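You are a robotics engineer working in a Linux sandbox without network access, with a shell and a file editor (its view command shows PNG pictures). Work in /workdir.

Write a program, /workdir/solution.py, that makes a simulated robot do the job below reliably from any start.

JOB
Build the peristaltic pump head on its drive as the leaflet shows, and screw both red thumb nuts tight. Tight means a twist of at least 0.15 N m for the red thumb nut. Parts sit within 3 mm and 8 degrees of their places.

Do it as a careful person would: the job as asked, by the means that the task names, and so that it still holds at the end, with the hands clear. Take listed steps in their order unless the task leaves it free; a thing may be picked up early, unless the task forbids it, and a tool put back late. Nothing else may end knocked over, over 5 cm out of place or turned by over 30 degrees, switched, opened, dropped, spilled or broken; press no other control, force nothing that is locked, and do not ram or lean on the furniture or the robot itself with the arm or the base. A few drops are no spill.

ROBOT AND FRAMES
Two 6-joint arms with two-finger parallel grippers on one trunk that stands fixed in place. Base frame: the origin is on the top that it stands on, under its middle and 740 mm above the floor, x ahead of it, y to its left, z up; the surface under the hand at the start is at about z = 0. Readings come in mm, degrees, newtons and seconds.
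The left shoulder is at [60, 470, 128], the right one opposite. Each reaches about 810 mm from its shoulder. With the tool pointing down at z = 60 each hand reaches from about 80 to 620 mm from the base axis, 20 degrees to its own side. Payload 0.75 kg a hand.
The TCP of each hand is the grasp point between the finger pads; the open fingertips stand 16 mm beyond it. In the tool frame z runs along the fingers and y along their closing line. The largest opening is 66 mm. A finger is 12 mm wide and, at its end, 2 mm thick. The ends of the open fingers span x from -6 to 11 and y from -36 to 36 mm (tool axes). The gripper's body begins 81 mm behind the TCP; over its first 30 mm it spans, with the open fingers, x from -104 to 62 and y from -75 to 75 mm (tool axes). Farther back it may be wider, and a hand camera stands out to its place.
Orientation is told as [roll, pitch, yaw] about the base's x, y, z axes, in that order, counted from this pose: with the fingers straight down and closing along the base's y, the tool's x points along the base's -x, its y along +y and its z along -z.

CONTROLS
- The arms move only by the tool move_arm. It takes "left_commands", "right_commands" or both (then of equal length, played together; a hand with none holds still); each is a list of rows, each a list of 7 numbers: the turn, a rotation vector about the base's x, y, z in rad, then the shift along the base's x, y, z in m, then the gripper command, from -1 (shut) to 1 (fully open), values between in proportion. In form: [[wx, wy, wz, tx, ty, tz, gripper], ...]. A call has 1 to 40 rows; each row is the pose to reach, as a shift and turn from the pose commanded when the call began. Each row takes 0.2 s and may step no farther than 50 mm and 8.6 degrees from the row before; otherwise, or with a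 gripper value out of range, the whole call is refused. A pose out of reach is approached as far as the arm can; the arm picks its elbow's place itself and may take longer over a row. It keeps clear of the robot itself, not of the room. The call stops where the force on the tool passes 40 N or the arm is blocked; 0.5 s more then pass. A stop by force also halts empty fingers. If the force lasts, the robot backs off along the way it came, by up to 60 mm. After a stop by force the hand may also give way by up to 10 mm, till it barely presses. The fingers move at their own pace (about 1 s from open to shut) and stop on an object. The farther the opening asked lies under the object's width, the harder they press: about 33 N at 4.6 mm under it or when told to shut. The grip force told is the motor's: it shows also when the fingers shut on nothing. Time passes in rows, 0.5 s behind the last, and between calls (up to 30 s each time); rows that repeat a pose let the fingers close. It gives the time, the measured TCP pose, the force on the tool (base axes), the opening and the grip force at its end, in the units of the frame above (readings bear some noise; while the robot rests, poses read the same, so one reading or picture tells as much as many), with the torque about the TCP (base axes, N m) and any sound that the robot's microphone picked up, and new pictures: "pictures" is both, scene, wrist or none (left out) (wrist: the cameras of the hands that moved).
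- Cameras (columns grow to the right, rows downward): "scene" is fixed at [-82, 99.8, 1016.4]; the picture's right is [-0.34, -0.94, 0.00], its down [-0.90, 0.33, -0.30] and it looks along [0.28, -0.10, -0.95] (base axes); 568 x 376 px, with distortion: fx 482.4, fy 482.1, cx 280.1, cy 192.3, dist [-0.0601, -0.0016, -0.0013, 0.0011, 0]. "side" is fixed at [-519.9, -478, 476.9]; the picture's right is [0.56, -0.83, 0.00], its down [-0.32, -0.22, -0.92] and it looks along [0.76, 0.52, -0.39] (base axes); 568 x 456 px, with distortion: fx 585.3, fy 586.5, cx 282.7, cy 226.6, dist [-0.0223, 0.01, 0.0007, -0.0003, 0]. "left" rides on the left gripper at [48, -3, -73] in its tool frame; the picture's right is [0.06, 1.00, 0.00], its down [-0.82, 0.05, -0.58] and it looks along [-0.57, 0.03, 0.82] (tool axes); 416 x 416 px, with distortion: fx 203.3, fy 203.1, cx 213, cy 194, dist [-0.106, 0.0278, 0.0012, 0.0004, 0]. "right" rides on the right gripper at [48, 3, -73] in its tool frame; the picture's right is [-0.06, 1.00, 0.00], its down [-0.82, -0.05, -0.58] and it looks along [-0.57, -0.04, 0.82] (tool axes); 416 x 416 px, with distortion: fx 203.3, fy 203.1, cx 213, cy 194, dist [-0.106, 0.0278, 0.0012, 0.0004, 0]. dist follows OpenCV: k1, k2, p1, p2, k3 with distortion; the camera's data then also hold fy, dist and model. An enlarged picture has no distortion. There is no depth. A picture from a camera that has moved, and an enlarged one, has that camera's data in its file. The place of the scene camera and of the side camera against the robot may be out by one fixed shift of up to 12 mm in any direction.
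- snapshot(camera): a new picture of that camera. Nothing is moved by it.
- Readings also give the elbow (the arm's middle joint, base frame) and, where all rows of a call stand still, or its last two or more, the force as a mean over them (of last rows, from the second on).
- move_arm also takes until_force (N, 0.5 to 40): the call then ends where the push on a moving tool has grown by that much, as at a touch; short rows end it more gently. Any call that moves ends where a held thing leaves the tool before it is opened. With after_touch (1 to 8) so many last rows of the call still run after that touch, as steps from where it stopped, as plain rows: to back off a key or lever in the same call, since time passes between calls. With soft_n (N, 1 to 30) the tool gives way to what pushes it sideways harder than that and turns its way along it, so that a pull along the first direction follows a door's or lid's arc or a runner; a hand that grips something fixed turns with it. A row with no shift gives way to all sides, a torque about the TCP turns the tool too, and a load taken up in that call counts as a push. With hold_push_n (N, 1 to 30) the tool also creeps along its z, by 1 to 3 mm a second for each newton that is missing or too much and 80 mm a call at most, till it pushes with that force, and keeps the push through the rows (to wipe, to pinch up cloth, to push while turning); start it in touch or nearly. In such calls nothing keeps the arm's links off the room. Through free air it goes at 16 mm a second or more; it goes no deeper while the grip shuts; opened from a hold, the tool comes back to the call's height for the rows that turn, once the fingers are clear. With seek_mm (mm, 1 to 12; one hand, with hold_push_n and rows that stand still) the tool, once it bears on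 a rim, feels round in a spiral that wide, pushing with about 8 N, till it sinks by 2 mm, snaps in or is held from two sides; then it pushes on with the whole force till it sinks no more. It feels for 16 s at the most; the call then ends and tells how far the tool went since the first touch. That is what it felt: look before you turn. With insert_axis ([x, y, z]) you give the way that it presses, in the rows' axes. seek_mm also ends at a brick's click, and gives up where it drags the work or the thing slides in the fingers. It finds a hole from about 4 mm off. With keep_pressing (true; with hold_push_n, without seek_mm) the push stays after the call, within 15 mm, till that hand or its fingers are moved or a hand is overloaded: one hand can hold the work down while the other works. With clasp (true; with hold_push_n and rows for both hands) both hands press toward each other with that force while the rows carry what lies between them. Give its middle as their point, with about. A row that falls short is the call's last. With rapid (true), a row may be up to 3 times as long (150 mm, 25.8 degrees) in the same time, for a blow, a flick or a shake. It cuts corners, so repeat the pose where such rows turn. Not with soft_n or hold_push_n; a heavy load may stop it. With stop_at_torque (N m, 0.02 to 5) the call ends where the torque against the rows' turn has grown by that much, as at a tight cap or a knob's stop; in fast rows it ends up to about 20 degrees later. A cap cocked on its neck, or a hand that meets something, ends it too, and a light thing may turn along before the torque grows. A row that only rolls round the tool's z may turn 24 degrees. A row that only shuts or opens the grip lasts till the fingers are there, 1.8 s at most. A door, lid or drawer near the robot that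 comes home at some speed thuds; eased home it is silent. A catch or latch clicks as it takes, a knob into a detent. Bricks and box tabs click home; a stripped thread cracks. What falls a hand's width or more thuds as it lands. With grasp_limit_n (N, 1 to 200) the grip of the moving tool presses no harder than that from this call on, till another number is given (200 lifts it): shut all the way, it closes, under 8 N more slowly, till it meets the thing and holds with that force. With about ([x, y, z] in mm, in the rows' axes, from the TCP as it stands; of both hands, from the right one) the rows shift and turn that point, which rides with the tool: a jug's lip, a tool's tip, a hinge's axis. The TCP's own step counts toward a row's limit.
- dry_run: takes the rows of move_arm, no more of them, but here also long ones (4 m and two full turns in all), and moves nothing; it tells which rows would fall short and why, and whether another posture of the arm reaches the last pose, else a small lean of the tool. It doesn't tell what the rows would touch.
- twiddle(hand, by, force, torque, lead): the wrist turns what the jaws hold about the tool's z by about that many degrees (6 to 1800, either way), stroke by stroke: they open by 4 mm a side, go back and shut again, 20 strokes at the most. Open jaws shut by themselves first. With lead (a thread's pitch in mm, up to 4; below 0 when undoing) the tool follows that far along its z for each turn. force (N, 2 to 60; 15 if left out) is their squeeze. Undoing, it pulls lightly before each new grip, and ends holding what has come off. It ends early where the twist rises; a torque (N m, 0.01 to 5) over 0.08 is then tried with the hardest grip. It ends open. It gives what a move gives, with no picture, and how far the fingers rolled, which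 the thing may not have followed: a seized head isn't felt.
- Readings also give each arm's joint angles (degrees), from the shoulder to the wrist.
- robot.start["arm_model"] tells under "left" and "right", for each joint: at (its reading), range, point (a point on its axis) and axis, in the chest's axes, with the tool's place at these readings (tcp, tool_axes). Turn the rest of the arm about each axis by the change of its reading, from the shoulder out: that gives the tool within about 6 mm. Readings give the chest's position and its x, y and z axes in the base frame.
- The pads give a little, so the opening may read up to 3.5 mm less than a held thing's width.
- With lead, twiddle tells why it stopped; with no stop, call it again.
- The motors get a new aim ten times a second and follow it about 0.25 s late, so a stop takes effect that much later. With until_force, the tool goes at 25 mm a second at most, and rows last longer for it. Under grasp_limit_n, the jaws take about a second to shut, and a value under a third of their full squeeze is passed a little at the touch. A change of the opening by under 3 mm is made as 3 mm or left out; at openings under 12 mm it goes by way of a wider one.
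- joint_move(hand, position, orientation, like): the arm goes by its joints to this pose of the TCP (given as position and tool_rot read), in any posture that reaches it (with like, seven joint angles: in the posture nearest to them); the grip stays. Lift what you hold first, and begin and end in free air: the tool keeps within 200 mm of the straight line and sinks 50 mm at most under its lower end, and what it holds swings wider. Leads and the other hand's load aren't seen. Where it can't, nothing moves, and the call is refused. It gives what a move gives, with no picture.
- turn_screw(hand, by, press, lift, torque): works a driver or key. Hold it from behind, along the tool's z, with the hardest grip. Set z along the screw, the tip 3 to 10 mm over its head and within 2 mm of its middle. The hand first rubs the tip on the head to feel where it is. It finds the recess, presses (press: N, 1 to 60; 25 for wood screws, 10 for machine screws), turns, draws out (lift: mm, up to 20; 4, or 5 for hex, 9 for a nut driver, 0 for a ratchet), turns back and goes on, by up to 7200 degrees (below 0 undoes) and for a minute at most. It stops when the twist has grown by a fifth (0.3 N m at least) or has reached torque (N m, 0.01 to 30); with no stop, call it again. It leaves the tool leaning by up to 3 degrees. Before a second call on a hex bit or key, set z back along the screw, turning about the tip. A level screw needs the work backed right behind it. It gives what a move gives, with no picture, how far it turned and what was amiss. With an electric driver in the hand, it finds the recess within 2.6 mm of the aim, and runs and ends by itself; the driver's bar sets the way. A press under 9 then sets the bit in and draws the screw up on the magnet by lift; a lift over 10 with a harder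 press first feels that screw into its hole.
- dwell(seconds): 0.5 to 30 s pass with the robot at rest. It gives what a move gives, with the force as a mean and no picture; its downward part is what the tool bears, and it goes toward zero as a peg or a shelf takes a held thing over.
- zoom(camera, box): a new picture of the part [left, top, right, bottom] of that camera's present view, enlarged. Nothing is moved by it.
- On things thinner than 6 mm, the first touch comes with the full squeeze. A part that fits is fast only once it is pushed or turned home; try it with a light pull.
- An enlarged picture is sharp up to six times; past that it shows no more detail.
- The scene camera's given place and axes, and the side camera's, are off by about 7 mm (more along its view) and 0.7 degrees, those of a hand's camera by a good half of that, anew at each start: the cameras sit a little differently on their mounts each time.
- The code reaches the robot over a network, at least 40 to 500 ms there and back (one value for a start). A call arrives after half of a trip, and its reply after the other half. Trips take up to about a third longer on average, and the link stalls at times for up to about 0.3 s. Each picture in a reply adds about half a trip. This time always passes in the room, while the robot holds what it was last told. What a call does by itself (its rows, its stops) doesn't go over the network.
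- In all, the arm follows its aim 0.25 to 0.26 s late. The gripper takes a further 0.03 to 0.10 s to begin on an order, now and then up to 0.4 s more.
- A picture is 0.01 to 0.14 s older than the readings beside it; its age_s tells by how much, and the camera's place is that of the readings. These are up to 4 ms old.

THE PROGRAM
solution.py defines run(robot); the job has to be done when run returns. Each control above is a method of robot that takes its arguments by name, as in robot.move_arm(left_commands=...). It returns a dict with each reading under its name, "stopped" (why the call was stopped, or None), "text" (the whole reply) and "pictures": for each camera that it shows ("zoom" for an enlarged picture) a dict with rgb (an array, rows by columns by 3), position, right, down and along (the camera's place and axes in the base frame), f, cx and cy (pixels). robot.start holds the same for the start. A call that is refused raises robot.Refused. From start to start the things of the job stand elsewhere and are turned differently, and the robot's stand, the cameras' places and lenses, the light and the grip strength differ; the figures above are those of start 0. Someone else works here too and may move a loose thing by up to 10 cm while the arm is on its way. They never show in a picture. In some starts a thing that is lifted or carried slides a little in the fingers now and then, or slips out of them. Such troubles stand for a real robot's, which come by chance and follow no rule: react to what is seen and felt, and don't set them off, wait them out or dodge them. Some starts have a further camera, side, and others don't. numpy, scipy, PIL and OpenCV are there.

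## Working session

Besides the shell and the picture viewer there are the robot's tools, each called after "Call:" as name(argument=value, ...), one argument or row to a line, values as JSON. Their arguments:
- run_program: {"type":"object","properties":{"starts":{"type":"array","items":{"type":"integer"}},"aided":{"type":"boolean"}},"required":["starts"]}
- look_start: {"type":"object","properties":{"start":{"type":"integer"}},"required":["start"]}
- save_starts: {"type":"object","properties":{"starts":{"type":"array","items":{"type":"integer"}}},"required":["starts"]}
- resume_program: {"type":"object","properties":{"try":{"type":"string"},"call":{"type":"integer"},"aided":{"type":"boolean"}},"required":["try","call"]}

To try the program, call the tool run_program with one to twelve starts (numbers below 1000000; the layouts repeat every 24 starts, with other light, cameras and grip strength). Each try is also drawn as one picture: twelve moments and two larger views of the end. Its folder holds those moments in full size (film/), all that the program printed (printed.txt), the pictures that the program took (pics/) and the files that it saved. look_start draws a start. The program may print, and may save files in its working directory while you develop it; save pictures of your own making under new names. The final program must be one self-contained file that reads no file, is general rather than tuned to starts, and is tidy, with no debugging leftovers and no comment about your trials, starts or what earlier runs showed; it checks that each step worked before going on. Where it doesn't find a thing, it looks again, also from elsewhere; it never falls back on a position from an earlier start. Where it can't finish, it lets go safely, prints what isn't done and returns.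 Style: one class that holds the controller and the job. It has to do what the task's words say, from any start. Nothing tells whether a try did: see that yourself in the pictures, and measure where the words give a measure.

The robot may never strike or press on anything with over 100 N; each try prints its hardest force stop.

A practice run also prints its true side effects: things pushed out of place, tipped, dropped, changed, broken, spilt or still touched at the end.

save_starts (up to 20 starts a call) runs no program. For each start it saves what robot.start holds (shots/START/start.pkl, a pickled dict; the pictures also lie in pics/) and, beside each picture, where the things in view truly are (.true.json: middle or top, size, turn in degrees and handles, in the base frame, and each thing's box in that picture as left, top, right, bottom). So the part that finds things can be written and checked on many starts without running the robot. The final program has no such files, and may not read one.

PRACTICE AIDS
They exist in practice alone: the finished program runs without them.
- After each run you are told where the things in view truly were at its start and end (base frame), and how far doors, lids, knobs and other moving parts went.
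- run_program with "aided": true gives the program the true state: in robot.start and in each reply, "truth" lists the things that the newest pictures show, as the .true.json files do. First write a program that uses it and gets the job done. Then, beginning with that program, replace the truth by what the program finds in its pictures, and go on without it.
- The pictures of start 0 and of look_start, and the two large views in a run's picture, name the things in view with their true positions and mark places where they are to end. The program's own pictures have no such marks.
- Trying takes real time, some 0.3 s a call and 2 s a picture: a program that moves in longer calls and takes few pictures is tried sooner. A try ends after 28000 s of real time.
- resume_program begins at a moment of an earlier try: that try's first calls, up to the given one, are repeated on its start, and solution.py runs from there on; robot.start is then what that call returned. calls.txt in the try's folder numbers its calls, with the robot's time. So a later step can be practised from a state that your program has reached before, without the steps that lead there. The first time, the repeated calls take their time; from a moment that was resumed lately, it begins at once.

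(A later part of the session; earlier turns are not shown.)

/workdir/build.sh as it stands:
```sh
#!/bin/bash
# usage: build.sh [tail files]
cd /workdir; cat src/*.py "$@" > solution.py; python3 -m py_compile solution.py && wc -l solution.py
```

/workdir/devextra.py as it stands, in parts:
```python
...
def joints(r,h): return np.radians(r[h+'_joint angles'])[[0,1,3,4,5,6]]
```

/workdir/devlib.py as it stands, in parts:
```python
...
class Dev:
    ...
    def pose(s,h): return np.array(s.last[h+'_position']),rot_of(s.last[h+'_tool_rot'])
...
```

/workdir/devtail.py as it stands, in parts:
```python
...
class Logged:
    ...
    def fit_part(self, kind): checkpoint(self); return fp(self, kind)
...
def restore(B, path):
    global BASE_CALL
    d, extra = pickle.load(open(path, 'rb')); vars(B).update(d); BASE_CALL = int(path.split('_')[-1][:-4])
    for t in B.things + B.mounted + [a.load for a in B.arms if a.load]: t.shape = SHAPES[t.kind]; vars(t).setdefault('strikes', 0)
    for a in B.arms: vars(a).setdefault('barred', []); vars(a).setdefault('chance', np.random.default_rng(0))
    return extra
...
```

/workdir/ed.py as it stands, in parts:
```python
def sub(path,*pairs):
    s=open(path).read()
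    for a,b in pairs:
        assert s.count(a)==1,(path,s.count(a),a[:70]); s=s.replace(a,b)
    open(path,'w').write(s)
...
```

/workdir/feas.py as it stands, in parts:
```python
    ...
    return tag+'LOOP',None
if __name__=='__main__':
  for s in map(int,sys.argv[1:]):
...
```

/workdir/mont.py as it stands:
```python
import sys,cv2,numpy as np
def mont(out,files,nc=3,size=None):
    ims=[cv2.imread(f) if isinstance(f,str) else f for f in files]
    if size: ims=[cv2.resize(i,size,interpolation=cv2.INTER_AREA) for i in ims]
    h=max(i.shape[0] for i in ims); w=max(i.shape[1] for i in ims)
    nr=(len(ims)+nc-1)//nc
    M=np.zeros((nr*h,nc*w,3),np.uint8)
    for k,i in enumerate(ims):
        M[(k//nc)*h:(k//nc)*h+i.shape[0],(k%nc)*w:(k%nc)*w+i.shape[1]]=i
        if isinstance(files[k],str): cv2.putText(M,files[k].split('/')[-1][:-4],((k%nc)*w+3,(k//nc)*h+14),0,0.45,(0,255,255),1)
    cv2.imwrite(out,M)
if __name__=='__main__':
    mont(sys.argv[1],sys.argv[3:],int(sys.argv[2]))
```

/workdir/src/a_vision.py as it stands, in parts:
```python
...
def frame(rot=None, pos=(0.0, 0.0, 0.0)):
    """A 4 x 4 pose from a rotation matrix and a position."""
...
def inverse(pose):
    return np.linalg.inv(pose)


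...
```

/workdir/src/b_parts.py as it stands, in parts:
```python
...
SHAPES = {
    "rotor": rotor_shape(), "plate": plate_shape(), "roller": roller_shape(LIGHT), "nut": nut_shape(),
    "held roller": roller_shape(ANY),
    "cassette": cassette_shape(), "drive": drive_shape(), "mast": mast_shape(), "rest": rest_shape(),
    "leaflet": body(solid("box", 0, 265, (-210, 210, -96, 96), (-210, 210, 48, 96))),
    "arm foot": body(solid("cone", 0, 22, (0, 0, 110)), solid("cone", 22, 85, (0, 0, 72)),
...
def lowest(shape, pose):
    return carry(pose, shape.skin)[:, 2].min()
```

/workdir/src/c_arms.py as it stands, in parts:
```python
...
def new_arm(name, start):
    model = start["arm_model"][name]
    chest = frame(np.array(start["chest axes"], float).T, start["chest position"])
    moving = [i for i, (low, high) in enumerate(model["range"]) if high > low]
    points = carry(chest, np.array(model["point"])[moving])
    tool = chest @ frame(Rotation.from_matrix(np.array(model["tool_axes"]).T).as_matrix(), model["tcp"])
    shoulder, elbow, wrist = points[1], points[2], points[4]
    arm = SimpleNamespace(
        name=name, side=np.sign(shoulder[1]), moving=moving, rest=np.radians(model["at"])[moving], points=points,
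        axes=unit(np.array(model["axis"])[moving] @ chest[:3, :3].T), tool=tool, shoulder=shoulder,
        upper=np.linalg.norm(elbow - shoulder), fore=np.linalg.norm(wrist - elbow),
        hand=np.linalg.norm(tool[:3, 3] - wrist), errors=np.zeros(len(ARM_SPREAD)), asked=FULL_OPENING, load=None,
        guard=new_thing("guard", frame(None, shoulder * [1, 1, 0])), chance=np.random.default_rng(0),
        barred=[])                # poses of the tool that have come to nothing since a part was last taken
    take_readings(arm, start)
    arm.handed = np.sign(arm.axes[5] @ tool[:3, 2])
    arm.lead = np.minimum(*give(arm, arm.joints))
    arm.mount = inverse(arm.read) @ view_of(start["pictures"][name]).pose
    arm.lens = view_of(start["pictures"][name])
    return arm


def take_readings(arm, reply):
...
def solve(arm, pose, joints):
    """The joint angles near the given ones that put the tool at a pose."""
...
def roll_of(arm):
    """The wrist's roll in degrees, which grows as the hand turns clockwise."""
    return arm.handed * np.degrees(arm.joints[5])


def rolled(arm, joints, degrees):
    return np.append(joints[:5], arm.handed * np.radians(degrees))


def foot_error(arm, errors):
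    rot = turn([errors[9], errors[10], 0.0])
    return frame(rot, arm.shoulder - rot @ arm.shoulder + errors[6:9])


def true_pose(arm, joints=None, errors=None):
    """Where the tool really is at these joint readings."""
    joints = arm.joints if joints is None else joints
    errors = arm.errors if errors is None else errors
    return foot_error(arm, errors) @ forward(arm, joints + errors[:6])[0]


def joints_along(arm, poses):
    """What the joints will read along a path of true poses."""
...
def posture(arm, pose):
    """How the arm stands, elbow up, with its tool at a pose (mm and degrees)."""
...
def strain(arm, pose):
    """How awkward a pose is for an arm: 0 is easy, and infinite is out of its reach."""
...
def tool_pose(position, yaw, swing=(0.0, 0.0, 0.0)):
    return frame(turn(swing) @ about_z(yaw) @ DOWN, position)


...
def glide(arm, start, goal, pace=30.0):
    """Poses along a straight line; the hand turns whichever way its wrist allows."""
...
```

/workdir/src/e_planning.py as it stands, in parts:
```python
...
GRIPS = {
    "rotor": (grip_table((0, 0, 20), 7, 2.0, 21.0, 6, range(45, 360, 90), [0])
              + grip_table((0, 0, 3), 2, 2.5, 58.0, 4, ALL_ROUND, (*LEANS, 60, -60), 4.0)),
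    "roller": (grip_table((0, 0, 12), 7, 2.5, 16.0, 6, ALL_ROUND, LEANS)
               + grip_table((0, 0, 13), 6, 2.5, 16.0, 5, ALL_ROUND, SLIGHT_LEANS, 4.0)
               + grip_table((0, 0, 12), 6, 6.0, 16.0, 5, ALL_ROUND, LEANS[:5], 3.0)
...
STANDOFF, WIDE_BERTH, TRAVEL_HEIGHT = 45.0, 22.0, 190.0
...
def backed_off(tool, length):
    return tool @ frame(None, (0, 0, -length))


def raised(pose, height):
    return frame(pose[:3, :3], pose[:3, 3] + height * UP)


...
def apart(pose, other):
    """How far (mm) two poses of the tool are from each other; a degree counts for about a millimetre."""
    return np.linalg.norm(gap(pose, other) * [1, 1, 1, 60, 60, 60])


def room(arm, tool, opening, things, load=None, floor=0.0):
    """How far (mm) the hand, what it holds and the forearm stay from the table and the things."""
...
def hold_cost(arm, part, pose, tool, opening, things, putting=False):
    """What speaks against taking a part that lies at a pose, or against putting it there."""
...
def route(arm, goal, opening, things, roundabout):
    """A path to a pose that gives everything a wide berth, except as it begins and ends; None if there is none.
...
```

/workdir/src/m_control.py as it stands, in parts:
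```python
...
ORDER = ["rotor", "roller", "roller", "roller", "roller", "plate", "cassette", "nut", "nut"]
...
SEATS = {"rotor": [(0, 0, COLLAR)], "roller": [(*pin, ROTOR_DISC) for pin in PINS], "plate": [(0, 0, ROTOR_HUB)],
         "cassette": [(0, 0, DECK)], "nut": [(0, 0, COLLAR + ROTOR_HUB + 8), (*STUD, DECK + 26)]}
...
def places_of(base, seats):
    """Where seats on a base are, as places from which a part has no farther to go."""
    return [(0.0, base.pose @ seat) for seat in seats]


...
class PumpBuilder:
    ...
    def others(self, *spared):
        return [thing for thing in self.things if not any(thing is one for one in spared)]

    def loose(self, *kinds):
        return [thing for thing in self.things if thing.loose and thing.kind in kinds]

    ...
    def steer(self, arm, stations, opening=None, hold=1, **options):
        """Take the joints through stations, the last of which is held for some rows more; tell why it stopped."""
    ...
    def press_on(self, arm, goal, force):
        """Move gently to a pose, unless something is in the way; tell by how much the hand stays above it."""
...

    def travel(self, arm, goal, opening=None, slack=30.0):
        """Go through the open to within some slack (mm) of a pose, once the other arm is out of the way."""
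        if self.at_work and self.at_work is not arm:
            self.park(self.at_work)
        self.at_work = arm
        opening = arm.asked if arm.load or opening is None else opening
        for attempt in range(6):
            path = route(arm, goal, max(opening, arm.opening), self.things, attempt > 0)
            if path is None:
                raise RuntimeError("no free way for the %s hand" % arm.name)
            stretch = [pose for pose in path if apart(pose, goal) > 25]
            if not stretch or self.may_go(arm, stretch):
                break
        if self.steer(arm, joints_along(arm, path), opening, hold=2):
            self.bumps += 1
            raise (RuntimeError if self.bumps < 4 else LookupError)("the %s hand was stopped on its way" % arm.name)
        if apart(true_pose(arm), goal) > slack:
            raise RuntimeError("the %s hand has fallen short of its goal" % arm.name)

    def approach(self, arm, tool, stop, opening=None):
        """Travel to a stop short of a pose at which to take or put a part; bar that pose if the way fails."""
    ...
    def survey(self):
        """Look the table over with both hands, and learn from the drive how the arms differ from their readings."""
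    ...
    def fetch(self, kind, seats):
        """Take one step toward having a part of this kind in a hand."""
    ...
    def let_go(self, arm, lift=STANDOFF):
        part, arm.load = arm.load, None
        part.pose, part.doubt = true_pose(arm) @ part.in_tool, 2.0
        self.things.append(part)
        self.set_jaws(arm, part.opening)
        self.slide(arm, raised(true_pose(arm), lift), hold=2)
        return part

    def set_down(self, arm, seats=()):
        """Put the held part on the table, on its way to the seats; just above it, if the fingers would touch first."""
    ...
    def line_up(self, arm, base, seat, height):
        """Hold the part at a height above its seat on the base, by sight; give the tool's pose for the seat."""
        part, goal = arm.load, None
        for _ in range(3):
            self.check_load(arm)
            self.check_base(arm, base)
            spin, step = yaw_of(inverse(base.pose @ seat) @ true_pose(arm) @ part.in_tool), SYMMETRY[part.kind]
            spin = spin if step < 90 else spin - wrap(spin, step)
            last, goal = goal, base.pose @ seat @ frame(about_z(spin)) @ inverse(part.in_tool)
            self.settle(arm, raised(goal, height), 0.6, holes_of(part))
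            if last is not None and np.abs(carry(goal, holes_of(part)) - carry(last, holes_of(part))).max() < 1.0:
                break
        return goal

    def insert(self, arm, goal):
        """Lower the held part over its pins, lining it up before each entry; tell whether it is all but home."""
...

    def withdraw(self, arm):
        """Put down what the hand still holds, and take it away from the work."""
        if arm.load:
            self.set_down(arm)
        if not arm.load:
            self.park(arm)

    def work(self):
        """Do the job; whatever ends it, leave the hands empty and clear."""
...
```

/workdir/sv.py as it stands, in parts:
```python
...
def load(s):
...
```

View /tmp/m.png

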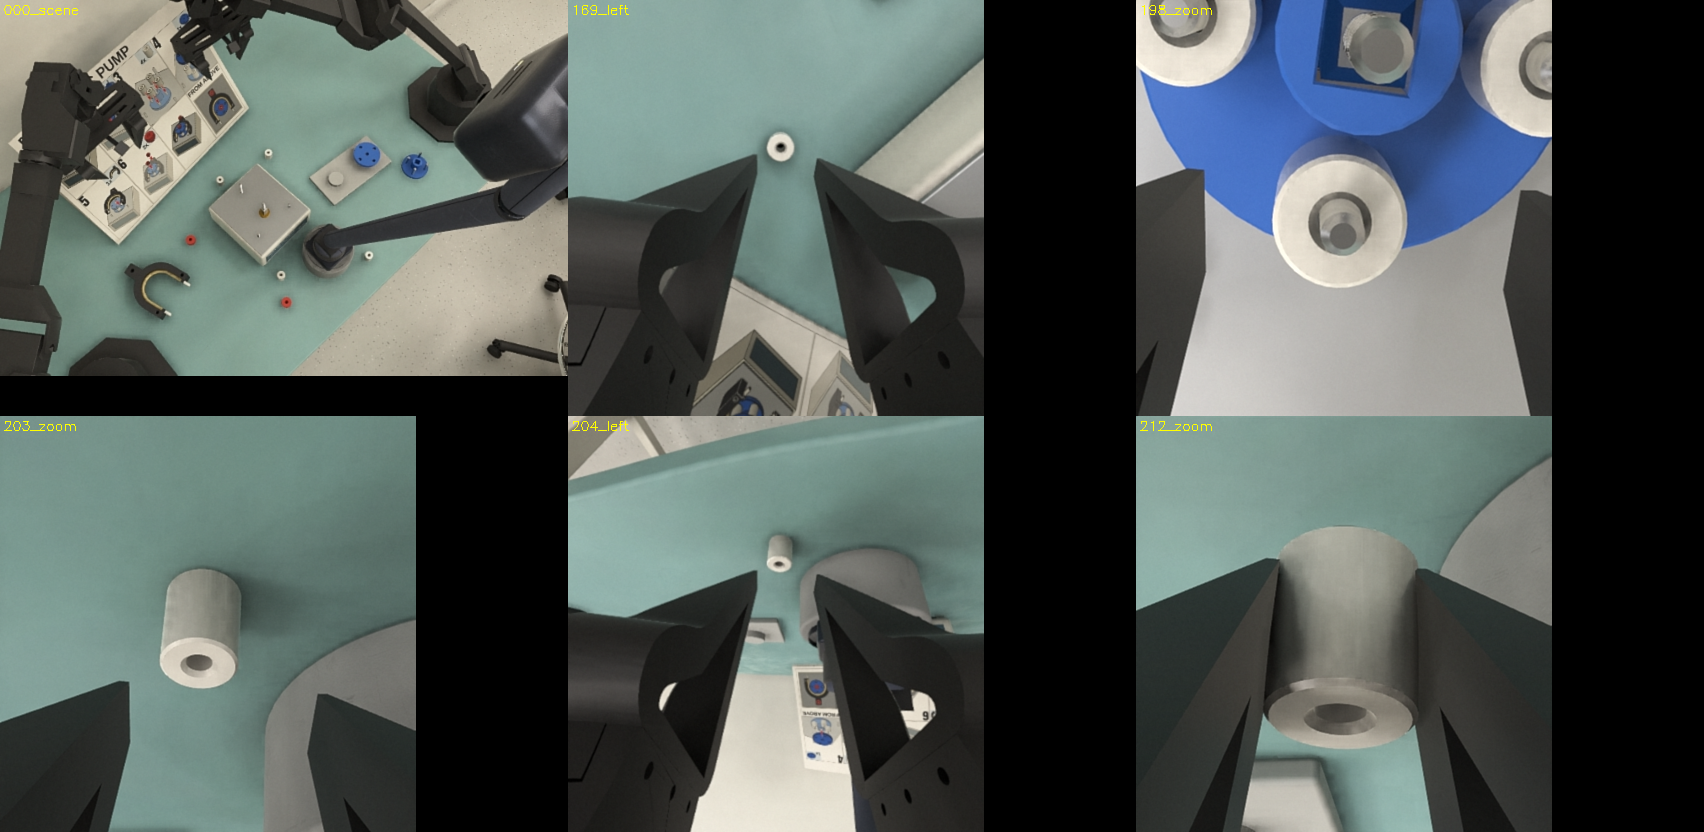

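```bash
cd /workdir && for r in 055_start403 052_start379; do echo == $r; n=$(grep -n "no free way" runs/$r/trace.txt | cut -d: -f1); sed -n "$((n-8)),$((n+22))p" runs/$r/trace.txt | cut -c1-170; done; ls runs/055_start403; cat lib.py
```

```text
== 055_start403
172     <way_for .
172     >take roller[-58.4 -60.1  -1.3] .
172      >travel L [-82.6 -53.4  58.7] 28.0
172       >park R
172        >travel R [ 200. -360.  300.] 66.0
172         >may_go R [21]
173         <may_go True
174         mv 22 went [ 270.  -305.5  234.6] off [-1.3 -1.1 -0.6  0.  -0.   0.1] F [-3.1 -0.8 -4.6] w 65.8 j-7 M0.00 
174    PRINT no free way for the left hand 

174    >fetch roller [[0.0 [133.   66.1  75.1]]]
174     >find roller
174     <find roller[-58.4 -60.1  -1.3]
174     >way_for roller[-58.4 -60.1  -1.3] [[0.0 [133.   66.1  75.1]]]
174     <way_for .
174     >take roller[-58.4 -60.1  -1.3] .
174      >travel L [-86.7 -52.2  56.2] 28.0
174       >may_go L [42]
175       <may_go True
177       mv 44 went [-283.7 -413.8 -253.4] off [ 2.  -0.8 -6.1  0.1 -0.8 -0.1] F [ 5.8 10.3 -0.2] w 28.0 j79 M-0.09 
177      >examine L roller[-58.4 -60.1  -1.3]
178       fit roller* 0.99/121 at [-57.4 -57.1  -3. ] yaw 0.1 tilt 0.6 d [ 1.1  3.  -1.8  0.6  0.1  0.1] err [0.11 0.1  0.56 0.36 0.38 7.99] 0.3s
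178      <examine True
178      >review L [-57.4 -57.2   6.5] roller[-57.4 -57.1  -3. ]
179       fit mast 0.91/62 at [ 2.5 -1.6  0.8] yaw -0.0 tilt 0.0 d [ 1.9  3.8 -0.3  0.1  0.   0. ] err [0.27 0.24 0.92 0.28 0.29 3.  ] 0.0s
179       >take_stock [.]
179        fit roller* 0.00/0 at [-147.7 -113.7    0. ] yaw 0.0 tilt 0.0 d [0. 0. 0. 0. 0. 0.] err [ 6.   6.   4.   1.5  1.5 10. ] 0.0s
179        fit roller* 0.00/0 at [-148.6 -105.1    7.6] yaw 0.0 tilt 90.0 d [0. 0. 0. 0. 0. 0.] err [ 6.  6.  4. 10. 10. 10.] 0.1s
179        fit roller* 0.30/17 at [-120.1 -181.9   -0.6] yaw 0.0 tilt 0.2 d [-0.9  0.7 -0.6  0.1  0.1  0. ] err [ 0.98  3.25  3.16  1.47  1.48 10.  ] 0.1s
179        fit roller* 0.53/32 at [-132.9 -185.5    9.2] yaw -0.9 tilt 103.1 d [-13.2 -10.5   1.6 -61.9  79.2  78.2] err [0.88 3.51 3.29 9.77 4.02 4.2 ] 0.4s
179      >may_go L [4]
== 052_start379
182     <way_for .
182     >take roller[-60.6 -56.   -1. ] .
182      >travel L [-84.4 -49.3  59. ] 28.0
182       >park R
182        >travel R [ 200. -360.  300.] 66.0
182         >may_go R [20]
183         <may_go True
184         mv 22 went [  91.8 -404.3  163.2] off [ 1.1  1.8 -1.5  0.3 -0.7 -0.1] F [ 1.2  1.4 -2.2] w 65.5 j-6 M0.01 
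184    PRINT no free way for the left hand 

184    >fetch roller [[0.0 [132.8  67.4  74.4]]]
184     >find roller
184     <find roller[-60.6 -56.   -1. ]
184     >way_for roller[-60.6 -56.   -1. ] [[0.0 [132.8  67.4  74.4]]]
184     <way_for .
184     >take roller[-60.6 -56.   -1. ] .
184      >travel L [-88.6 -48.2  56.5] 28.0
184       >may_go L [32]
185       <may_go True
186       mv 34 went [-283.4 -409.3 -248.1] off [ 2.7 -1.3 -3.2 -0.1  0.2 -0.2] F [ 6.9 10.6 -0.6] w 27.6 j80 M-0.08 
186      >examine L roller[-60.6 -56.   -1. ]
187       fit roller* 0.93/114 at [-58.9 -56.9  -2.5] yaw 0.1 tilt 0.6 d [ 1.7 -0.9 -1.5  0.6  0.2  0.1] err [0.11 0.1  0.54 0.37 0.37 7.99] 0.2s
187      <examine True
187      >review L [-58.9 -57.    7. ] roller[-58.9 -56.9  -2.5]
188       fit mast 0.98/55 at [ 0.7 -1.1  1.5] yaw 0.0 tilt 0.1 d [-1.3 -1.8  0.5  0.   0.   0. ] err [0.28 0.25 0.97 0.29 0.29 3.  ] 0.0s
188       >take_stock [.]
188        fit roller* 0.00/0 at [-165.2 -121.1    0. ] yaw 0.0 tilt 0.0 d [0. 0. 0. 0. 0. 0.] err [ 6.   6.   4.   1.5  1.5 10. ] 0.0s
188        fit roller* 0.00/0 at [-166.4 -112.7    7.6] yaw 0.0 tilt 90.0 d [0. 0. 0. 0. 0. 0.] err [ 6.  6.  4. 10. 10. 10.] 0.1s
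188        fit roller* 0.00/0 at [-181.9 -146.1    0. ] yaw 0.0 tilt 0.0 d [0. 0. 0. 0. 0. 0.] err [ 6.   6.   4.   1.5  1.5 10. ] 0.0s
188        fit roller* 0.00/0 at [-183.5 -138.1    7.6] yaw 0.0 tilt 90.0 d [0. 0. 0. 0. 0. 0.] err [ 6.  6.  4. 10. 10. 10.] 0.1s
188      >may_go L [4]
calls.txt
ckpt_103.pkl
ckpt_135.pkl
ckpt_167.pkl
ckpt_210.pkl
ckpt_245.pkl
ckpt_282.pkl
ckpt_304.pkl
ckpt_34.pkl
ckpt_521.pkl
ckpt_549.pkl
ckpt_70.pkl
film
film.png
log.pkl
pics
printed.txt
solution.py
state.pkl
trace.txt
import glob,pickle,time,sys
for _f in sorted(glob.glob('/workdir/src/*.py')): exec(compile(open(_f).read(),_f,'exec'))
from mont import mont
np.set_printoptions(precision=2,suppress=True,linewidth=200)
def draw(view,fit,k=2,base=None):
    im=cv2.resize(view.rgb[...,::-1].astype(np.uint8),None,fx=k,fy=k,interpolation=cv2.INTER_CUBIC) if base is None else base
    for m in [fit.match] if fit.match else []:
        if m.view is not view: continue
        u=project(view,carry(fit.pose,m.points)); ms=misses(m,fit.pose)
        for p,e,w in zip(u,ms,m.weight):
            c=(0,255,0) if abs(e)<m.slack and w>0.25 else (0,0,255)
            cv2.circle(im,(int(round((p[0]+.5)*k*4-2)),int(round((p[1]+.5)*k*4-2))),4,c,-1,cv2.LINE_AA,2)
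    return im
```

```bash
cd /workdir && export OMP_NUM_THREADS=1; n=$(grep -n "no free way" runs/055_start403/trace.txt | cut -d: -f1); sed -n "$((n+23)),$((n+50))p" runs/055_start403/trace.txt | cut -c1-170; cat > /tmp/p1.py <<'E'
import sys; sys.path.insert(0,'/workdir')
exec(open('/workdir/lib.py').read())
import json
d,_=pickle.load(open('runs/055_start403/ckpt_167.pkl','rb'))
B=PumpBuilder.__new__(PumpBuilder); vars(B).update(d)
for t in B.things+B.mounted: t.shape=SHAPES[t.kind]
L=B.arms[1]
for t in B.things: print(t.kind,t.pose[:3,3],t.doubt)
log=pickle.load(open('runs/055_start403/log.pkl','rb'))
for e in log:
    if e['call']=='move_arm' and 176<=e['n']<=192:
        take_readings(L,e['r']); p=true_pose(L); st=posture(L,p)
        print(e['n'],L.read[:3,3],p[:3,3],p[:3,2],'strain %.1f'%strain(L,p),'span %.0f head %.0f bend %.0f tw %.0f roll %.0f'%(st.span,st.heading,st.bend,st.twist,st.roll),'room %.1f'%room(L,p,L.opening,[t for t in B.things if t.kind!='roller' or not t.loose]), (L.read@L.mount)[:3,3],(L.read@L.mount)[:3,2])
print(L.upper+L.fore)
for n in ('203_zoom','212_zoom'):
    j=json.load(open(f'runs/057_start427/pics/{n}.json'))
    cam=frame(np.column_stack([j['right'],j['down'],j['along']]),j['position'])
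    j0=json.load(open('runs/057_start427/pics/000_left.json'))
    p=cam@inverse(L.mount); st=posture(L,p)
    print(n,p[:3,3],p[:3,2],'strain %.1f'%strain(L,p),'span %.0f head %.0f bend %.0f tw %.0f roll %.0f'%(st.span,st.heading,st.bend,st.twist,st.roll),'room %.1f'%room(L,p,28,[t for t in B.things if t.kind!='roller' or not t.loose]))
E
python3 /tmp/p1.py
```

```text
180      <may_go True
180      >settle L [-75.3 -52.7  36.4] 1.0
181       mv 3 went [  9.2  -0.4 -14.6] off [-0.1 -0.7 -0.9 -0.3 -0.6 -0.4] F [-2.5 -5.9  2.3] w 28.0 j79 M0.06 
181      >press_on L [-63.8 -55.5  15.5] 14
182       mv 6 went [ 10.   -0.8 -23.1] off [-1.7  1.3 -3.1  0.1 -0.2  0. ] F [-0.3  3.4  6.8] w 28.0 j78 M0.01 14 
182      <press_on -3.1
182      >settle L [-63.8 -55.5  15.5] 1.5
183       mv 1 went [ 0.2 -0.1  0. ] off [-1.5  1.2 -3.   0.4 -0.  -0.3] F [-0.7  1.5 -2.5] w 27.8 j79 M-0.02 
184       mv 1 went [ 1.3 -2.1  2. ] off [-0.2 -0.8 -1.   0.   0.1  0.1] F [ 0.8  2.7 -3.8] w 28.0 j79 M-0.09 
185      mv 1 went [ 0.4 -0.5  0.8] off [ 0.4 -0.5  0.8 -0.3  0.   0.1] F [-0.6  0.   0.4] w 14.8 j79 M0.00 
186      mv 4 went [ 0.3  2.4 27.9] off [ 0.4  1.1 -2.3  0.2 -0.1 -0.1] F [ 0.9  1.6 -4.3] w 14.8 j81 M-0.07 
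186      >check_load L
187       fit held roller 0.92/57 at [-2.8  0.  18.7] yaw -165.6 tilt 149.9 d [ 0.2  0.   0.2 -0.  -0.2 -0. ] err [0.73 0.37 0.74 0.93 2.76 2.32] 0.0s
187    >mount L rotor[134.3  45.1  69.1] [[  0. -21.   6.]]
187     >travel L [134.4  72.9 132.7] None
187      >may_go L [64]
188      <may_go True
190      mv 68 went [198.1 126.4  87.9] off [ 0.4 -1.  -1.6  0.3  0.1  0.1] F [-1.6  4.9  0.5] w 14.8 j-132 M-0.10 
190     >line_up L rotor[134.3  45.1  69.1] [  0. -21.   6.] 30.0
190      >check_load L
191       fit held roller 0.87/54 at [-2.7  0.  18.6] yaw -165.5 tilt 149.9 d [ 0.1  0.  -0.1  0.   0.1  0. ] err [0.74 0.37 0.76 0.93 2.76 2.32] 0.0s
191      >check_base L rotor[134.3  45.1  69.1]
192       fit drive 0.65/267 at [136.2  45.7   0.8] yaw -86.4 tilt 0.1 d [ 1.9  0.5  1.1 -0.  -0.1  0.6] err [0.12 0.15 0.15 0.1  0.09 0.08] 0.4s
193       fit rotor 0.87/223 at [136.   46.4  70.2] yaw -175.7 tilt 0.2 d [ 0.   0.8  0.1  0.  -0.1  0.3] err [0.07 0.09 0.18 0.15 0.17 0.11] 0.3s
193      >settle L [135.8  74.1 123.7] 0.6 [[-2.7  0.  18.6]]
194       mv 1 went [ 1.   0.9 -7.8] off [-0.  -1.3 -0.5 -0.2 -0.1  0. ] F [-0.2 -1.1  2.6] w 14.8 j-131 M-0.04 
195       mv 1 went [-0.2  0.7 -0.4] off [-0.3 -0.7 -0.8  0.  -0.  -0.1] F [-0.2 -3.5 -1.6] w 14.8 j-131 M0.06 
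196       mv 1 went [-0.4  0.7 -0.3] off [-0.7  0.  -1.1  0.1  0.1 -0. ] F [ 1.3 -4.9 -1.6] w 14.8 j-131 M0.01 
mast [ 3.29 -0.07  1.16] 1.5
arm foot [  59.73 -471.43    0.  ] 3.0
arm foot [ 60.07 471.01   0.  ] 3.0
drive [134.34  45.11  -0.24] 0.0
leaflet [432. 108.   0.] 10.0
rest [ 103.26 -176.     -0.02] 1.5
cassette [172. 292.   0.] 5.0
plate [  96.87 -216.86   14.17] 5.0
nut [211.78 174.59   9.95] 5.0
nut [-16.3  126.59  -4.02] 1.5
roller [-61.98 -55.22  -2.22] 5.0
rotor [134.27  45.11  69.07] 0.0
roller [112.74  43.43  75.57] 0.0
roller [155.51  45.91  75.96] 0.0
roller [135.99  24.68  75.2 ] 0.0
176 [-70.   74.1  83.4] [-73.    75.01  81.86] [ 0.31 -0.09 -0.95] strain 0.2 span 448 head -117 bend 71 tw 20 roll 77 room 28.9 [-56.81  63.   177.83] [-0.19  0.15 -0.97]
177 [-84.2 -52.5  53.1] [-84.68 -53.01  50.04] [ 0.5  -0.13 -0.86] strain 0.5 span 562 head -116 bend 85 tw 30 roll 74 room 28.2 [-88.45 -53.   148.99] [-0.01  0.04 -1.  ]
181 [-75.  -53.1  38.4] [-75.46 -53.41  35.46] [ 0.49 -0.13 -0.86] strain 0.5 span 556 head -115 bend 82 tw 30 roll 74 room 18.6 [-78.55 -54.49 134.31] [-0.02  0.05 -1.  ]
182 [-65.1 -54.1  15.2] [-65.5  -54.22  12.4 ] [ 0.48 -0.12 -0.87] strain 0.4 span 552 head -114 bend 79 tw 30 roll 73 room -3.2 [-67.94 -56.41 111.12] [-0.03  0.06 -1.  ]
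183 [-64.9 -54.2  15.2] [-65.31 -54.34  12.42] [ 0.48 -0.12 -0.87] strain 0.4 span 552 head -114 bend 79 tw 30 roll 74 room -3.2 [-67.61 -57.02 111.11] [-0.03  0.06 -1.  ]
184 [-63.6 -56.2  17.2] [-64.01 -56.39  14.45] [ 0.48 -0.12 -0.87] strain 0.4 span 553 head -114 bend 79 tw 30 roll 74 room -1.1 [-66.07 -58.52 113.13] [-0.03  0.06 -1.  ]
185 [-63.2 -56.7  18. ] [-63.59 -56.89  15.24] [ 0.48 -0.12 -0.87] strain 0.4 span 553 head -114 bend 79 tw 30 roll 73 room -0.2 [-65.66 -58.57 113.94] [-0.03  0.05 -1.  ]
186 [-62.8 -54.1  46. ] [-63.34 -54.46  43.19] [ 0.48 -0.12 -0.87] strain 0.4 span 555 head -114 bend 82 tw 30 roll 76 room 14.1 [-65.48 -56.48 141.92] [-0.03  0.06 -1.  ]
189 [105.1 226.5 185.9] [100.86 222.01 188.83] [-0.09 -0.14 -0.99] strain 0.0 span 343 head -75 bend 76 tw 7 roll 55 room 42.0 [142.19 272.94 261.28] [-0.43 -0.51 -0.75]
190 [131.4  75.3 124.8] [134.76  71.91 131.08] [-0.1  -0.49 -0.87] strain 1.1 span 362 head -73 bend 40 tw 22 roll -138 room 7.9 [127.57  68.57 220.47] [ 0.07  0.13 -0.99]
605.9709790510252
203_zoom [-76.85 -46.21  57.58] [ 0.52 -0.14 -0.84] strain 0.5 span 553 head -116 bend 84 tw 32 roll -102 room 14.0
212_zoom [-51.95 -55.48  45.65] [ 0.53 -0.13 -0.84] strain 0.5 span 553 head -114 bend 82 tw 33 roll -99 room 5.0
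```

```bash
cd /workdir && export OMP_NUM_THREADS=1; cat > /tmp/p2.py <<'E'
import sys; sys.path.insert(0,'/workdir')
exec(open('/workdir/lib.py').read())
import json
def setup():
    d,_=pickle.load(open('runs/055_start403/ckpt_167.pkl','rb'))
    B=PumpBuilder.__new__(PumpBuilder); vars(B).update(d)
    for t in B.things+B.mounted: t.shape=SHAPES[t.kind]
    return B,B.arms[1]
def put(L,p):
    for roll in (-100,80,-170,0):
        j=solve(L,inverse(foot_error(L,L.errors))@p,rolled(L,J0+L.errors[:6],roll)); j=solve(L,inverse(foot_error(L,L.errors))@p,j)
        L.joints=j-L.errors[:6]
        if apart(true_pose(L),p)<1 and abs(roll_of(L))<165: return
    print('IK?')
B,L=setup()
log=pickle.load(open('runs/055_start403/log.pkl','rb'))
take_readings(L,[e for e in log if e.get('n')==186 and e['call']=='move_arm'][0]['r']); J0=L.joints.copy()
def cam(n):
    j=json.load(open(f'runs/057_start427/pics/{n}.json'))
    u,_,v=np.linalg.svd(np.column_stack([j['right'],j['down'],j['along']]))
    return frame(u@v,j['position'])@inverse(L.mount)
if __name__=='__main__':
    part=B.loose('roller')[0]; part.doubt=0
    places=places_of(B.mounted[0],[frame(None,(0,-21,6))])
    print('grips by cost')
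    res=[]
    for g in GRIPS['roller']:
        t=part.pose@g.tool
        c=g.cost+hold_cost(L,part,part.pose,t,g.opening,B.others(part))
        if c<np.inf: res.append((c,g.style,g.yaw,posture(L,t).roll,[round(room(L,x,g.opening,B.others(part)),1) for x in (t,backed_off(t,15),backed_off(t,45),raised(t,15),raised(t,30))]))
    for r in sorted(res,key=lambda r:r[0])[:14]: print('%.1f'%r[0],r[1],r[2],'%.0f'%r[3],r[4])
    for dx in (0,3,6):
        p=frame(None,(dx,0,0))@cam('212_zoom'); put(L,p); L.opening=15
        part.in_tool=inverse(raised(p,-30))@frame(None,(p@[-2.8,0,10,1])[:3]*[1,1,0]); L.load=part
        things=B.others(part)
        goal=tool_pose([200,200,200],-45)
        t0=time.time(); r=route(L,goal,15,things,False); print(dx,'room %.1f'%room(L,p,15,things,part),r and len(r),'%.1fs'%(time.time()-t0))
E
python3 /tmp/p2.py
```

```text
grips by cost
6.5 (16.0, 7, 30) 165 73 [np.float64(0.9), np.float64(13.9), np.float64(31.9), np.float64(12.1), np.float64(13.7)]
6.6 (16.0, 7, 30) 150 82 [np.float64(0.9), np.float64(10.2), np.float64(23.0), np.float64(6.1), np.float64(10.7)]
7.1 (16.0, 7, -30) 345 -107 [np.float64(0.4), np.float64(13.4), np.float64(10.7), np.float64(11.5), np.float64(11.7)]
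7.6 (16.0, 7, -30) 330 -97 [np.float64(0.4), np.float64(8.3), np.float64(9.9), np.float64(6.3), np.float64(7.3)]
8.4 (16.0, 6, -30) 345 -107 [np.float64(3.1), np.float64(12.8), np.float64(10.4), np.float64(10.7), np.float64(11.3)]
9.7 (16.0, 7, 45) 165 66 [np.float64(0.9), np.float64(11.5), np.float64(32.6), np.float64(15.9), np.float64(16.4)]
9.7 (16.0, 7, 45) 150 69 [np.float64(0.9), np.float64(11.5), np.float64(32.0), np.float64(10.9), np.float64(12.4)]
10.1 (16.0, 6, -30) 330 -97 [np.float64(2.7), np.float64(8.8), np.float64(9.9), np.float64(5.8), np.float64(3.9)]
10.5 (16.0, 7, -45) 345 -114 [np.float64(0.2), np.float64(10.8), np.float64(31.9), np.float64(15.2), np.float64(13.7)]
10.5 (16.0, 7, -45) 330 -110 [np.float64(0.2), np.float64(10.8), np.float64(21.7), np.float64(10.4), np.float64(10.5)]
10.6 (16.0, 6, 30) 165 72 [np.float64(0.0), np.float64(13.0), np.float64(35.1), np.float64(15.0), np.float64(16.7)]
10.7 (16.0, 6, 30) 150 82 [np.float64(0.0), np.float64(13.0), np.float64(25.7), np.float64(9.2), np.float64(12.4)]
10.8 (16.0, 1.0, 45) 150 69 [np.float64(2.3), np.float64(12.8), np.float64(34.0), np.float64(14.0), np.float64(14.9)]
10.8 (16.0, 1.0, -45) 330 -110 [np.float64(2.3), np.float64(12.8), np.float64(23.5), np.float64(12.5), np.float64(10.2)]
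0 room 9.2 None 18.0s
3 room 7.6 None 11.8s
6 room 5.8 None 10.7s
```

```bash
cd /workdir && export OMP_NUM_THREADS=1; cp -r src backup/src_ctx13a; cat > /tmp/e.py <<'E'
import sys; sys.path.insert(0,'/workdir')
from ed import sub
sub('/workdir/src/c_arms.py',
('''        barred=[])                # poses of the tool that have come to nothing since a part was last taken
''','''        trail=[],                 # poses through which the tool has travelled
        barred=[])                # poses of the tool that have come to nothing since a part was last taken
'''))
s=open('/workdir/src/e_planning.py').read().rstrip('\n')
s+='''


def way_back(arm, things):
    """A path back along the arm's trail, from a tight place to a roomier one; it is empty if there is none."""
    stops = [true_pose(arm), *reversed(arm.trail)]
    path, rooms = [], [room(arm, stops[0], arm.opening, things, arm.load)]
    for pose in (pose for pair in zip(stops, stops[1:]) for pose in glide(arm, *pair, 12.0)):
        free = room(arm, pose, arm.opening, things, arm.load)
        if free < min(rooms[0] - 1.5, 3.0) or rooms[-1] > 1.8 * WIDE_BERTH:
            break
        path.append(pose)
        rooms.append(free)
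    return path[:np.argmax(rooms)]
'''
open('/workdir/src/e_planning.py','w').write(s+open('/workdir/backup/src_ctx13a/e_planning.py').read()[len(open('/workdir/backup/src_ctx13a/e_planning.py').read().rstrip('\n'))+1:])
sub('/workdir/src/m_control.py',
('''    def travel(self, arm, goal, opening=None, slack=30.0):
''','''    def back_out(self, arm):
        """Leave a tight place by the way that the hand came in; tell whether that worked."""
        path, arm.trail = way_back(arm, self.things), []
        return bool(path) and not self.steer(arm, joints_along(arm, path), hold=2)

    def plan(self, arm, goal, opening, roundabout):
        """A path to a pose, for which the hand may first have to back out of where it is."""
        while True:
            path = route(arm, goal, max(opening, arm.opening), self.things, roundabout)
            if path:
                return path
            if not self.back_out(arm):
                raise RuntimeError("no free way for the %s hand" % arm.name)

    def travel(self, arm, goal, opening=None, slack=30.0):
'''),
('''            path = route(arm, goal, max(opening, arm.opening), self.things, attempt > 0)
            if path is None:
                raise RuntimeError("no free way for the %s hand" % arm.name)
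''','''            path = self.plan(arm, goal, opening, attempt > 0)
'''),
('''                break
        if self.steer(arm, joints_along(arm, path), opening, hold=2):
''','''                break
        start = true_pose(arm)
        if self.steer(arm, joints_along(arm, path), opening, hold=2):
'''),
('''            raise RuntimeError("the %s hand has fallen short of its goal" % arm.name)
''','''            raise RuntimeError("the %s hand has fallen short of its goal" % arm.name)
        arm.trail += [start, *path]
'''),
('''    def withdraw(self, arm):
        """Put down what the hand still holds, and take it away from the work."""
        if arm.load:
            self.set_down(arm)
''','''    def withdraw(self, arm, on_the_spot):
        """Put down what the hand still holds, at a free place or right below it, and take the hand away."""
        if arm.load and on_the_spot:
            height = lowest(arm.load.shape, true_pose(arm) @ arm.load.in_tool)
            self.press_on(arm, raised(true_pose(arm), -height - 4), 10)
            self.let_go(arm, height)
        elif arm.load:
            self.set_down(arm)
'''),
('''        for _ in range(3):
            try:
                if self.at_work:
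                    self.withdraw(self.at_work)
''','''        for attempt in range(4):
            try:
                if self.at_work:
                    self.withdraw(self.at_work, attempt > 1)
'''))
E
python3 /tmp/e.py && diff -r backup/src_ctx13a src | head -120; sed -i "s/vars(a).setdefault('barred', \[\]);/vars(a).setdefault('barred', []); vars(a).setdefault('trail', []);/" devtail.py
cat > /tmp/p3.py <<'E'
__name__='x'
exec(open('/tmp/p2.py').read())
part=B.loose('roller')[0]; part.doubt=0
things=B.others(part)
seeds=[int(a) for a in sys.argv[1:]]
for seed in seeds:
  for style,yaw in (((16.0,6,-30),330),((16.0,7,-30),330),((16.0,7,-30),345)):
    L.chance=np.random.default_rng(seed); L.load=None; L.opening=28
    g=[g for g in GRIPS['roller'] if g.style==style and g.yaw==yaw][0]
    tool=part.pose@g.tool
    J1=J0.copy(); 
    L.joints=J0; pk=tool_pose([200,360,300],-45)
    put(L,backed_off(tool,45)); 
    # start at park
    take_readings(L,[e for e in log if e.get('n')==174 and e['call']=='move_arm'][0]['r']); L.opening=28
    s=true_pose(L); t0=time.time(); r=route(L,backed_off(tool,45),28,B.things,False)
    if not r: print(seed,style,yaw,'no way in %.0fs'%(time.time()-t0)); continue
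    L.trail=[s,*r]; L.joints=joints_along(L,r)[-1]
    L.joints=joints_along(L,[tool,raised(tool,30)])[-1]; L.opening=15; part.in_tool=inverse(tool)@part.pose; L.load=part
    w=way_back(L,things)
    rooms=[round(float(room(L,p,15,things,part))) for p in w]
    L.joints=joints_along(L,w)[-1]
    t0=time.time(); o=route(L,tool_pose([134,73,150],-45),15,things,False)
    print(seed,style,yaw,'in',len(r),'back',rooms,w[-1][:3,3],'out',o and len(o),'%.1fs'%(time.time()-t0),flush=True)
E
(timeout 200 python3 /tmp/p3.py 0 1 2 > /tmp/o1 2>&1 & timeout 200 python3 /tmp/p3.py 3 4 5 > /tmp/o2 2>&1; wait); cat /tmp/o1 /tmp/o2
```

```text
diff -r backup/src_ctx13a/c_arms.py src/c_arms.py
21a22
>         trail=[],                 # poses through which the tool has travelled
diff -r backup/src_ctx13a/e_planning.py src/e_planning.py
223a224,236
> def way_back(arm, things):
>     """A path back along the arm's trail, from a tight place to a roomier one; it is empty if there is none."""
>     stops = [true_pose(arm), *reversed(arm.trail)]
>     path, rooms = [], [room(arm, stops[0], arm.opening, things, arm.load)]
>     for pose in (pose for pair in zip(stops, stops[1:]) for pose in glide(arm, *pair, 12.0)):
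>         free = room(arm, pose, arm.opening, things, arm.load)
>         if free < min(rooms[0] - 1.5, 3.0) or rooms[-1] > 1.8 * WIDE_BERTH:
>             break
>         path.append(pose)
>         rooms.append(free)
>     return path[:np.argmax(rooms)]
> 
> 
diff -r backup/src_ctx13a/m_control.py src/m_control.py
148a149,162
>     def back_out(self, arm):
>         """Leave a tight place by the way that the hand came in; tell whether that worked."""
>         path, arm.trail = way_back(arm, self.things), []
>         return bool(path) and not self.steer(arm, joints_along(arm, path), hold=2)
> 
>     def plan(self, arm, goal, opening, roundabout):
>         """A path to a pose, for which the hand may first have to back out of where it is."""
>         while True:
>             path = route(arm, goal, max(opening, arm.opening), self.things, roundabout)
>             if path:
>                 return path
>             if not self.back_out(arm):
>                 raise RuntimeError("no free way for the %s hand" % arm.name)
> 
156,158c170
<             path = route(arm, goal, max(opening, arm.opening), self.things, attempt > 0)
<             if path is None:
<                 raise RuntimeError("no free way for the %s hand" % arm.name)
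---
>             path = self.plan(arm, goal, opening, attempt > 0)
161a174
>         start = true_pose(arm)
166a180
>         arm.trail += [start, *path]
699,701c713,719
<     def withdraw(self, arm):
<         """Put down what the hand still holds, and take it away from the work."""
<         if arm.load:
---
>     def withdraw(self, arm, on_the_spot):
>         """Put down what the hand still holds, at a free place or right below it, and take the hand away."""
>         if arm.load and on_the_spot:
>             height = lowest(arm.load.shape, true_pose(arm) @ arm.load.in_tool)
>             self.press_on(arm, raised(true_pose(arm), -height - 4), 10)
>             self.let_go(arm, height)
>         elif arm.load:
712c730
<         for _ in range(3):
---
>         for attempt in range(4):
715c733
<                     self.withdraw(self.at_work)
---
>                     self.withdraw(self.at_work, attempt > 1)
0 (16.0, 6, -30) 330 no way in 22s
0 (16.0, 7, -30) 330 no way in 21s
0 (16.0, 7, -30) 345 no way in 19s
1 (16.0, 6, -30) 330 no way in 21s
1 (16.0, 7, -30) 330 no way in 21s
1 (16.0, 7, -30) 345 no way in 22s
2 (16.0, 6, -30) 330 no way in 20s
2 (16.0, 7, -30) 330 in 53 back [11, 11, 10, 12, 14, 17, 15, 17, 18, 16, 16, 16, 18, 21, 25, 30, 35, 41] [-209.29   20.86   64.86] out 21 0.8s
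2 (16.0, 7, -30) 345 in 32 back [11, 11, 11, 14, 18, 22, 26, 31, 36, 32, 29, 27, 27, 28, 31, 35, 40] [-164.8   -11.06  129.44] out 23 5.1s
3 (16.0, 6, -30) 330 no way in 22s
3 (16.0, 7, -30) 330 no way in 20s
3 (16.0, 7, -30) 345 no way in 14s
4 (16.0, 6, -30) 330 in 31 back [10, 10, 10, 18, 27, 37, 42] [-120.87  -37.12   70.24] out 29 9.5s
4 (16.0, 7, -30) 330 in 30 back [11, 11, 10, 19, 28, 38, 42] [-123.05  -35.85   67.79] out 58 10.0s
4 (16.0, 7, -30) 345 in 42 back [11, 11, 11, 17, 23, 28, 31, 29, 31, 33, 29, 25, 21, 18, 16, 15, 16, 17, 20, 24, 29, 34, 39, 42] [-213.43   40.21   78.77] out 19 0.4s
5 (16.0, 6, -30) 330 in 27 back [10, 10, 10, 16, 22, 29, 36, 34, 30, 28, 29, 33, 38, 41] [-162.89   27.42   64.9 ] out 27 0.6s
5 (16.0, 7, -30) 330 in 28 back [11, 11, 10, 16, 23, 30, 36, 35, 31, 30, 32, 35, 40] [-158.7    19.51   61.92] out 32 3.3s
5 (16.0, 7, -30) 345 in 27 back [11, 11, 11, 14, 16, 19, 23, 27, 31, 27, 25, 25, 25, 28, 32, 37, 40] [-161.12   13.66   61.91] out 28 2.5s
```

```bash
cd /workdir; cat > /tmp/t_force.py <<'E'
_hc = hold_cost
def hold_cost(arm, part, pose, tool, opening, things, putting=False):
    if part.kind == 'roller' and not putting and pose[0, 3] < -30:
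        arm.barred.clear()
        if not (arm.name == 'left' and -104 < posture(arm, tool).roll < -90 and tool[2, 2] < -0.8): return np.inf
    return _hc(arm, part, pose, tool, opening, things, putting)
def dev(B):
    import builtins
    B.survey()
    while B.done < 5:
        B.fit_part(ORDER[B.done]); B.done += 1
    builtins.print('rollers on')
    for _ in range(4):
        if not B.at_work.load: B.fetch('plate', places_of(B.mounted[0], [frame(None, SEATS['plate'][0])]))
    B.withdraw(B.at_work, True)
    builtins.print('withdrawn', B.at_work)
E
./build.sh devtail.py /tmp/t_force.py
```

```text
2157 solution.py
```

Call:
run_program(
  starts=[427,403],
)

```text
start 427: the program ran to its end; ended at 364 s after 244 calls; force stops 0; side effects: none; picture: runs/058_start427/film.png
truly, at the start (base frame, mm): pump drive middle [147.0, 50.0, 58.0], turned -86.0 degrees; rotor middle [12.0, -282.0, 16.0], turned 24.0 degrees; rotor plate middle [98.0, -215.0, 22.0], turned -94.0 degrees; roller middle [-61.0, -57.0, 10.0], turned 7.0 degrees; roller middle [268.0, 58.0, 10.0], turned 86.0 degrees; roller middle [247.0, -62.0, 10.0], turned 127.0 degrees; roller middle [28.0, 100.0, 10.0], turned 80.0 degrees; tube cassette middle [181.0, 297.0, 13.0], turned -72.0 degrees; red thumb nut middle [207.0, 187.0, 7.0], turned 31.0 degrees; red thumb nut middle [-18.0, 127.0, 7.0], turned 154.0 degrees; pump head leaflet middle [430.0, 112.0, 133.0], turned -80.0 degrees; rotor rest middle [101.0, -172.0, 9.0], turned -94.0 degrees
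truly, at the end (base frame, mm): pump drive middle [147.0, 49.0, 58.0], turned -86.0 degrees; rotor middle [133.0, 48.0, 85.0], turned -86.0 degrees; rotor plate middle [99.0, -213.0, 22.0], turned -93.0 degrees; roller middle [131.0, 69.0, 85.0], turned -45.0 degrees; roller middle [135.0, 28.0, 85.0], turned 17.0 degrees; roller middle [112.0, 47.0, 85.0], turned -129.0 degrees; roller middle [154.0, 50.0, 85.0], turned -50.0 degrees; tube cassette middle [181.0, 297.0, 13.0], turned -72.0 degrees; red thumb nut middle [207.0, 187.0, 7.0], turned 31.0 degrees; red thumb nut middle [-18.0, 127.0, 7.0], turned 154.0 degrees; rotor rest middle [101.0, -172.0, 9.0], turned -94.0 degrees; pump head leaflet middle [430.0, 112.0, 133.0], turned -80.0 degrees
rollers on
withdrawn None

start 403: the program ran to its end; ended at 586 s after 310 calls; force stops 0; side effects: none; picture: runs/058_start403/film.png
truly, at the start (base frame, mm): pump drive middle [147.0, 50.0, 58.0], turned -86.0 degrees; rotor middle [12.0, -282.0, 16.0], turned 24.0 degrees; rotor plate middle [98.0, -215.0, 22.0], turned -94.0 degrees; roller middle [-61.0, -57.0, 10.0], turned 7.0 degrees; roller middle [268.0, 58.0, 10.0], turned 86.0 degrees; roller middle [247.0, -62.0, 10.0], turned 127.0 degrees; roller middle [28.0, 100.0, 10.0], turned 80.0 degrees; tube cassette middle [181.0, 297.0, 13.0], turned -72.0 degrees; red thumb nut middle [207.0, 187.0, 7.0], turned 31.0 degrees; red thumb nut middle [-18.0, 127.0, 7.0], turned 154.0 degrees; pump head leaflet middle [430.0, 112.0, 133.0], turned -80.0 degrees; rotor rest middle [101.0, -172.0, 9.0], turned -94.0 degrees
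truly, at the end (base frame, mm): pump drive middle [147.0, 49.0, 58.0], turned -86.0 degrees; rotor middle [133.0, 48.0, 85.0], turned -174.0 degrees; rotor plate middle [99.0, -217.0, 22.0], turned -93.0 degrees; roller middle [131.0, 69.0, 85.0], turned -30.0 degrees; roller middle [135.0, 28.0, 85.0], turned 18.0 degrees; roller middle [112.0, 47.0, 85.0], turned -122.0 degrees; roller middle [154.0, 51.0, 85.0], turned -45.0 degrees; tube cassette middle [181.0, 297.0, 13.0], turned -72.0 degrees; red thumb nut middle [207.0, 187.0, 7.0], turned 31.0 degrees; red thumb nut middle [-18.0, 127.0, 7.0], turned 154.0 degrees; rotor rest middle [101.0, -172.0, 9.0], turned -94.0 degrees; pump head leaflet middle [430.0, 112.0, 133.0], turned -80.0 degrees
no free way for the left hand
rollers on
withdrawn None
```

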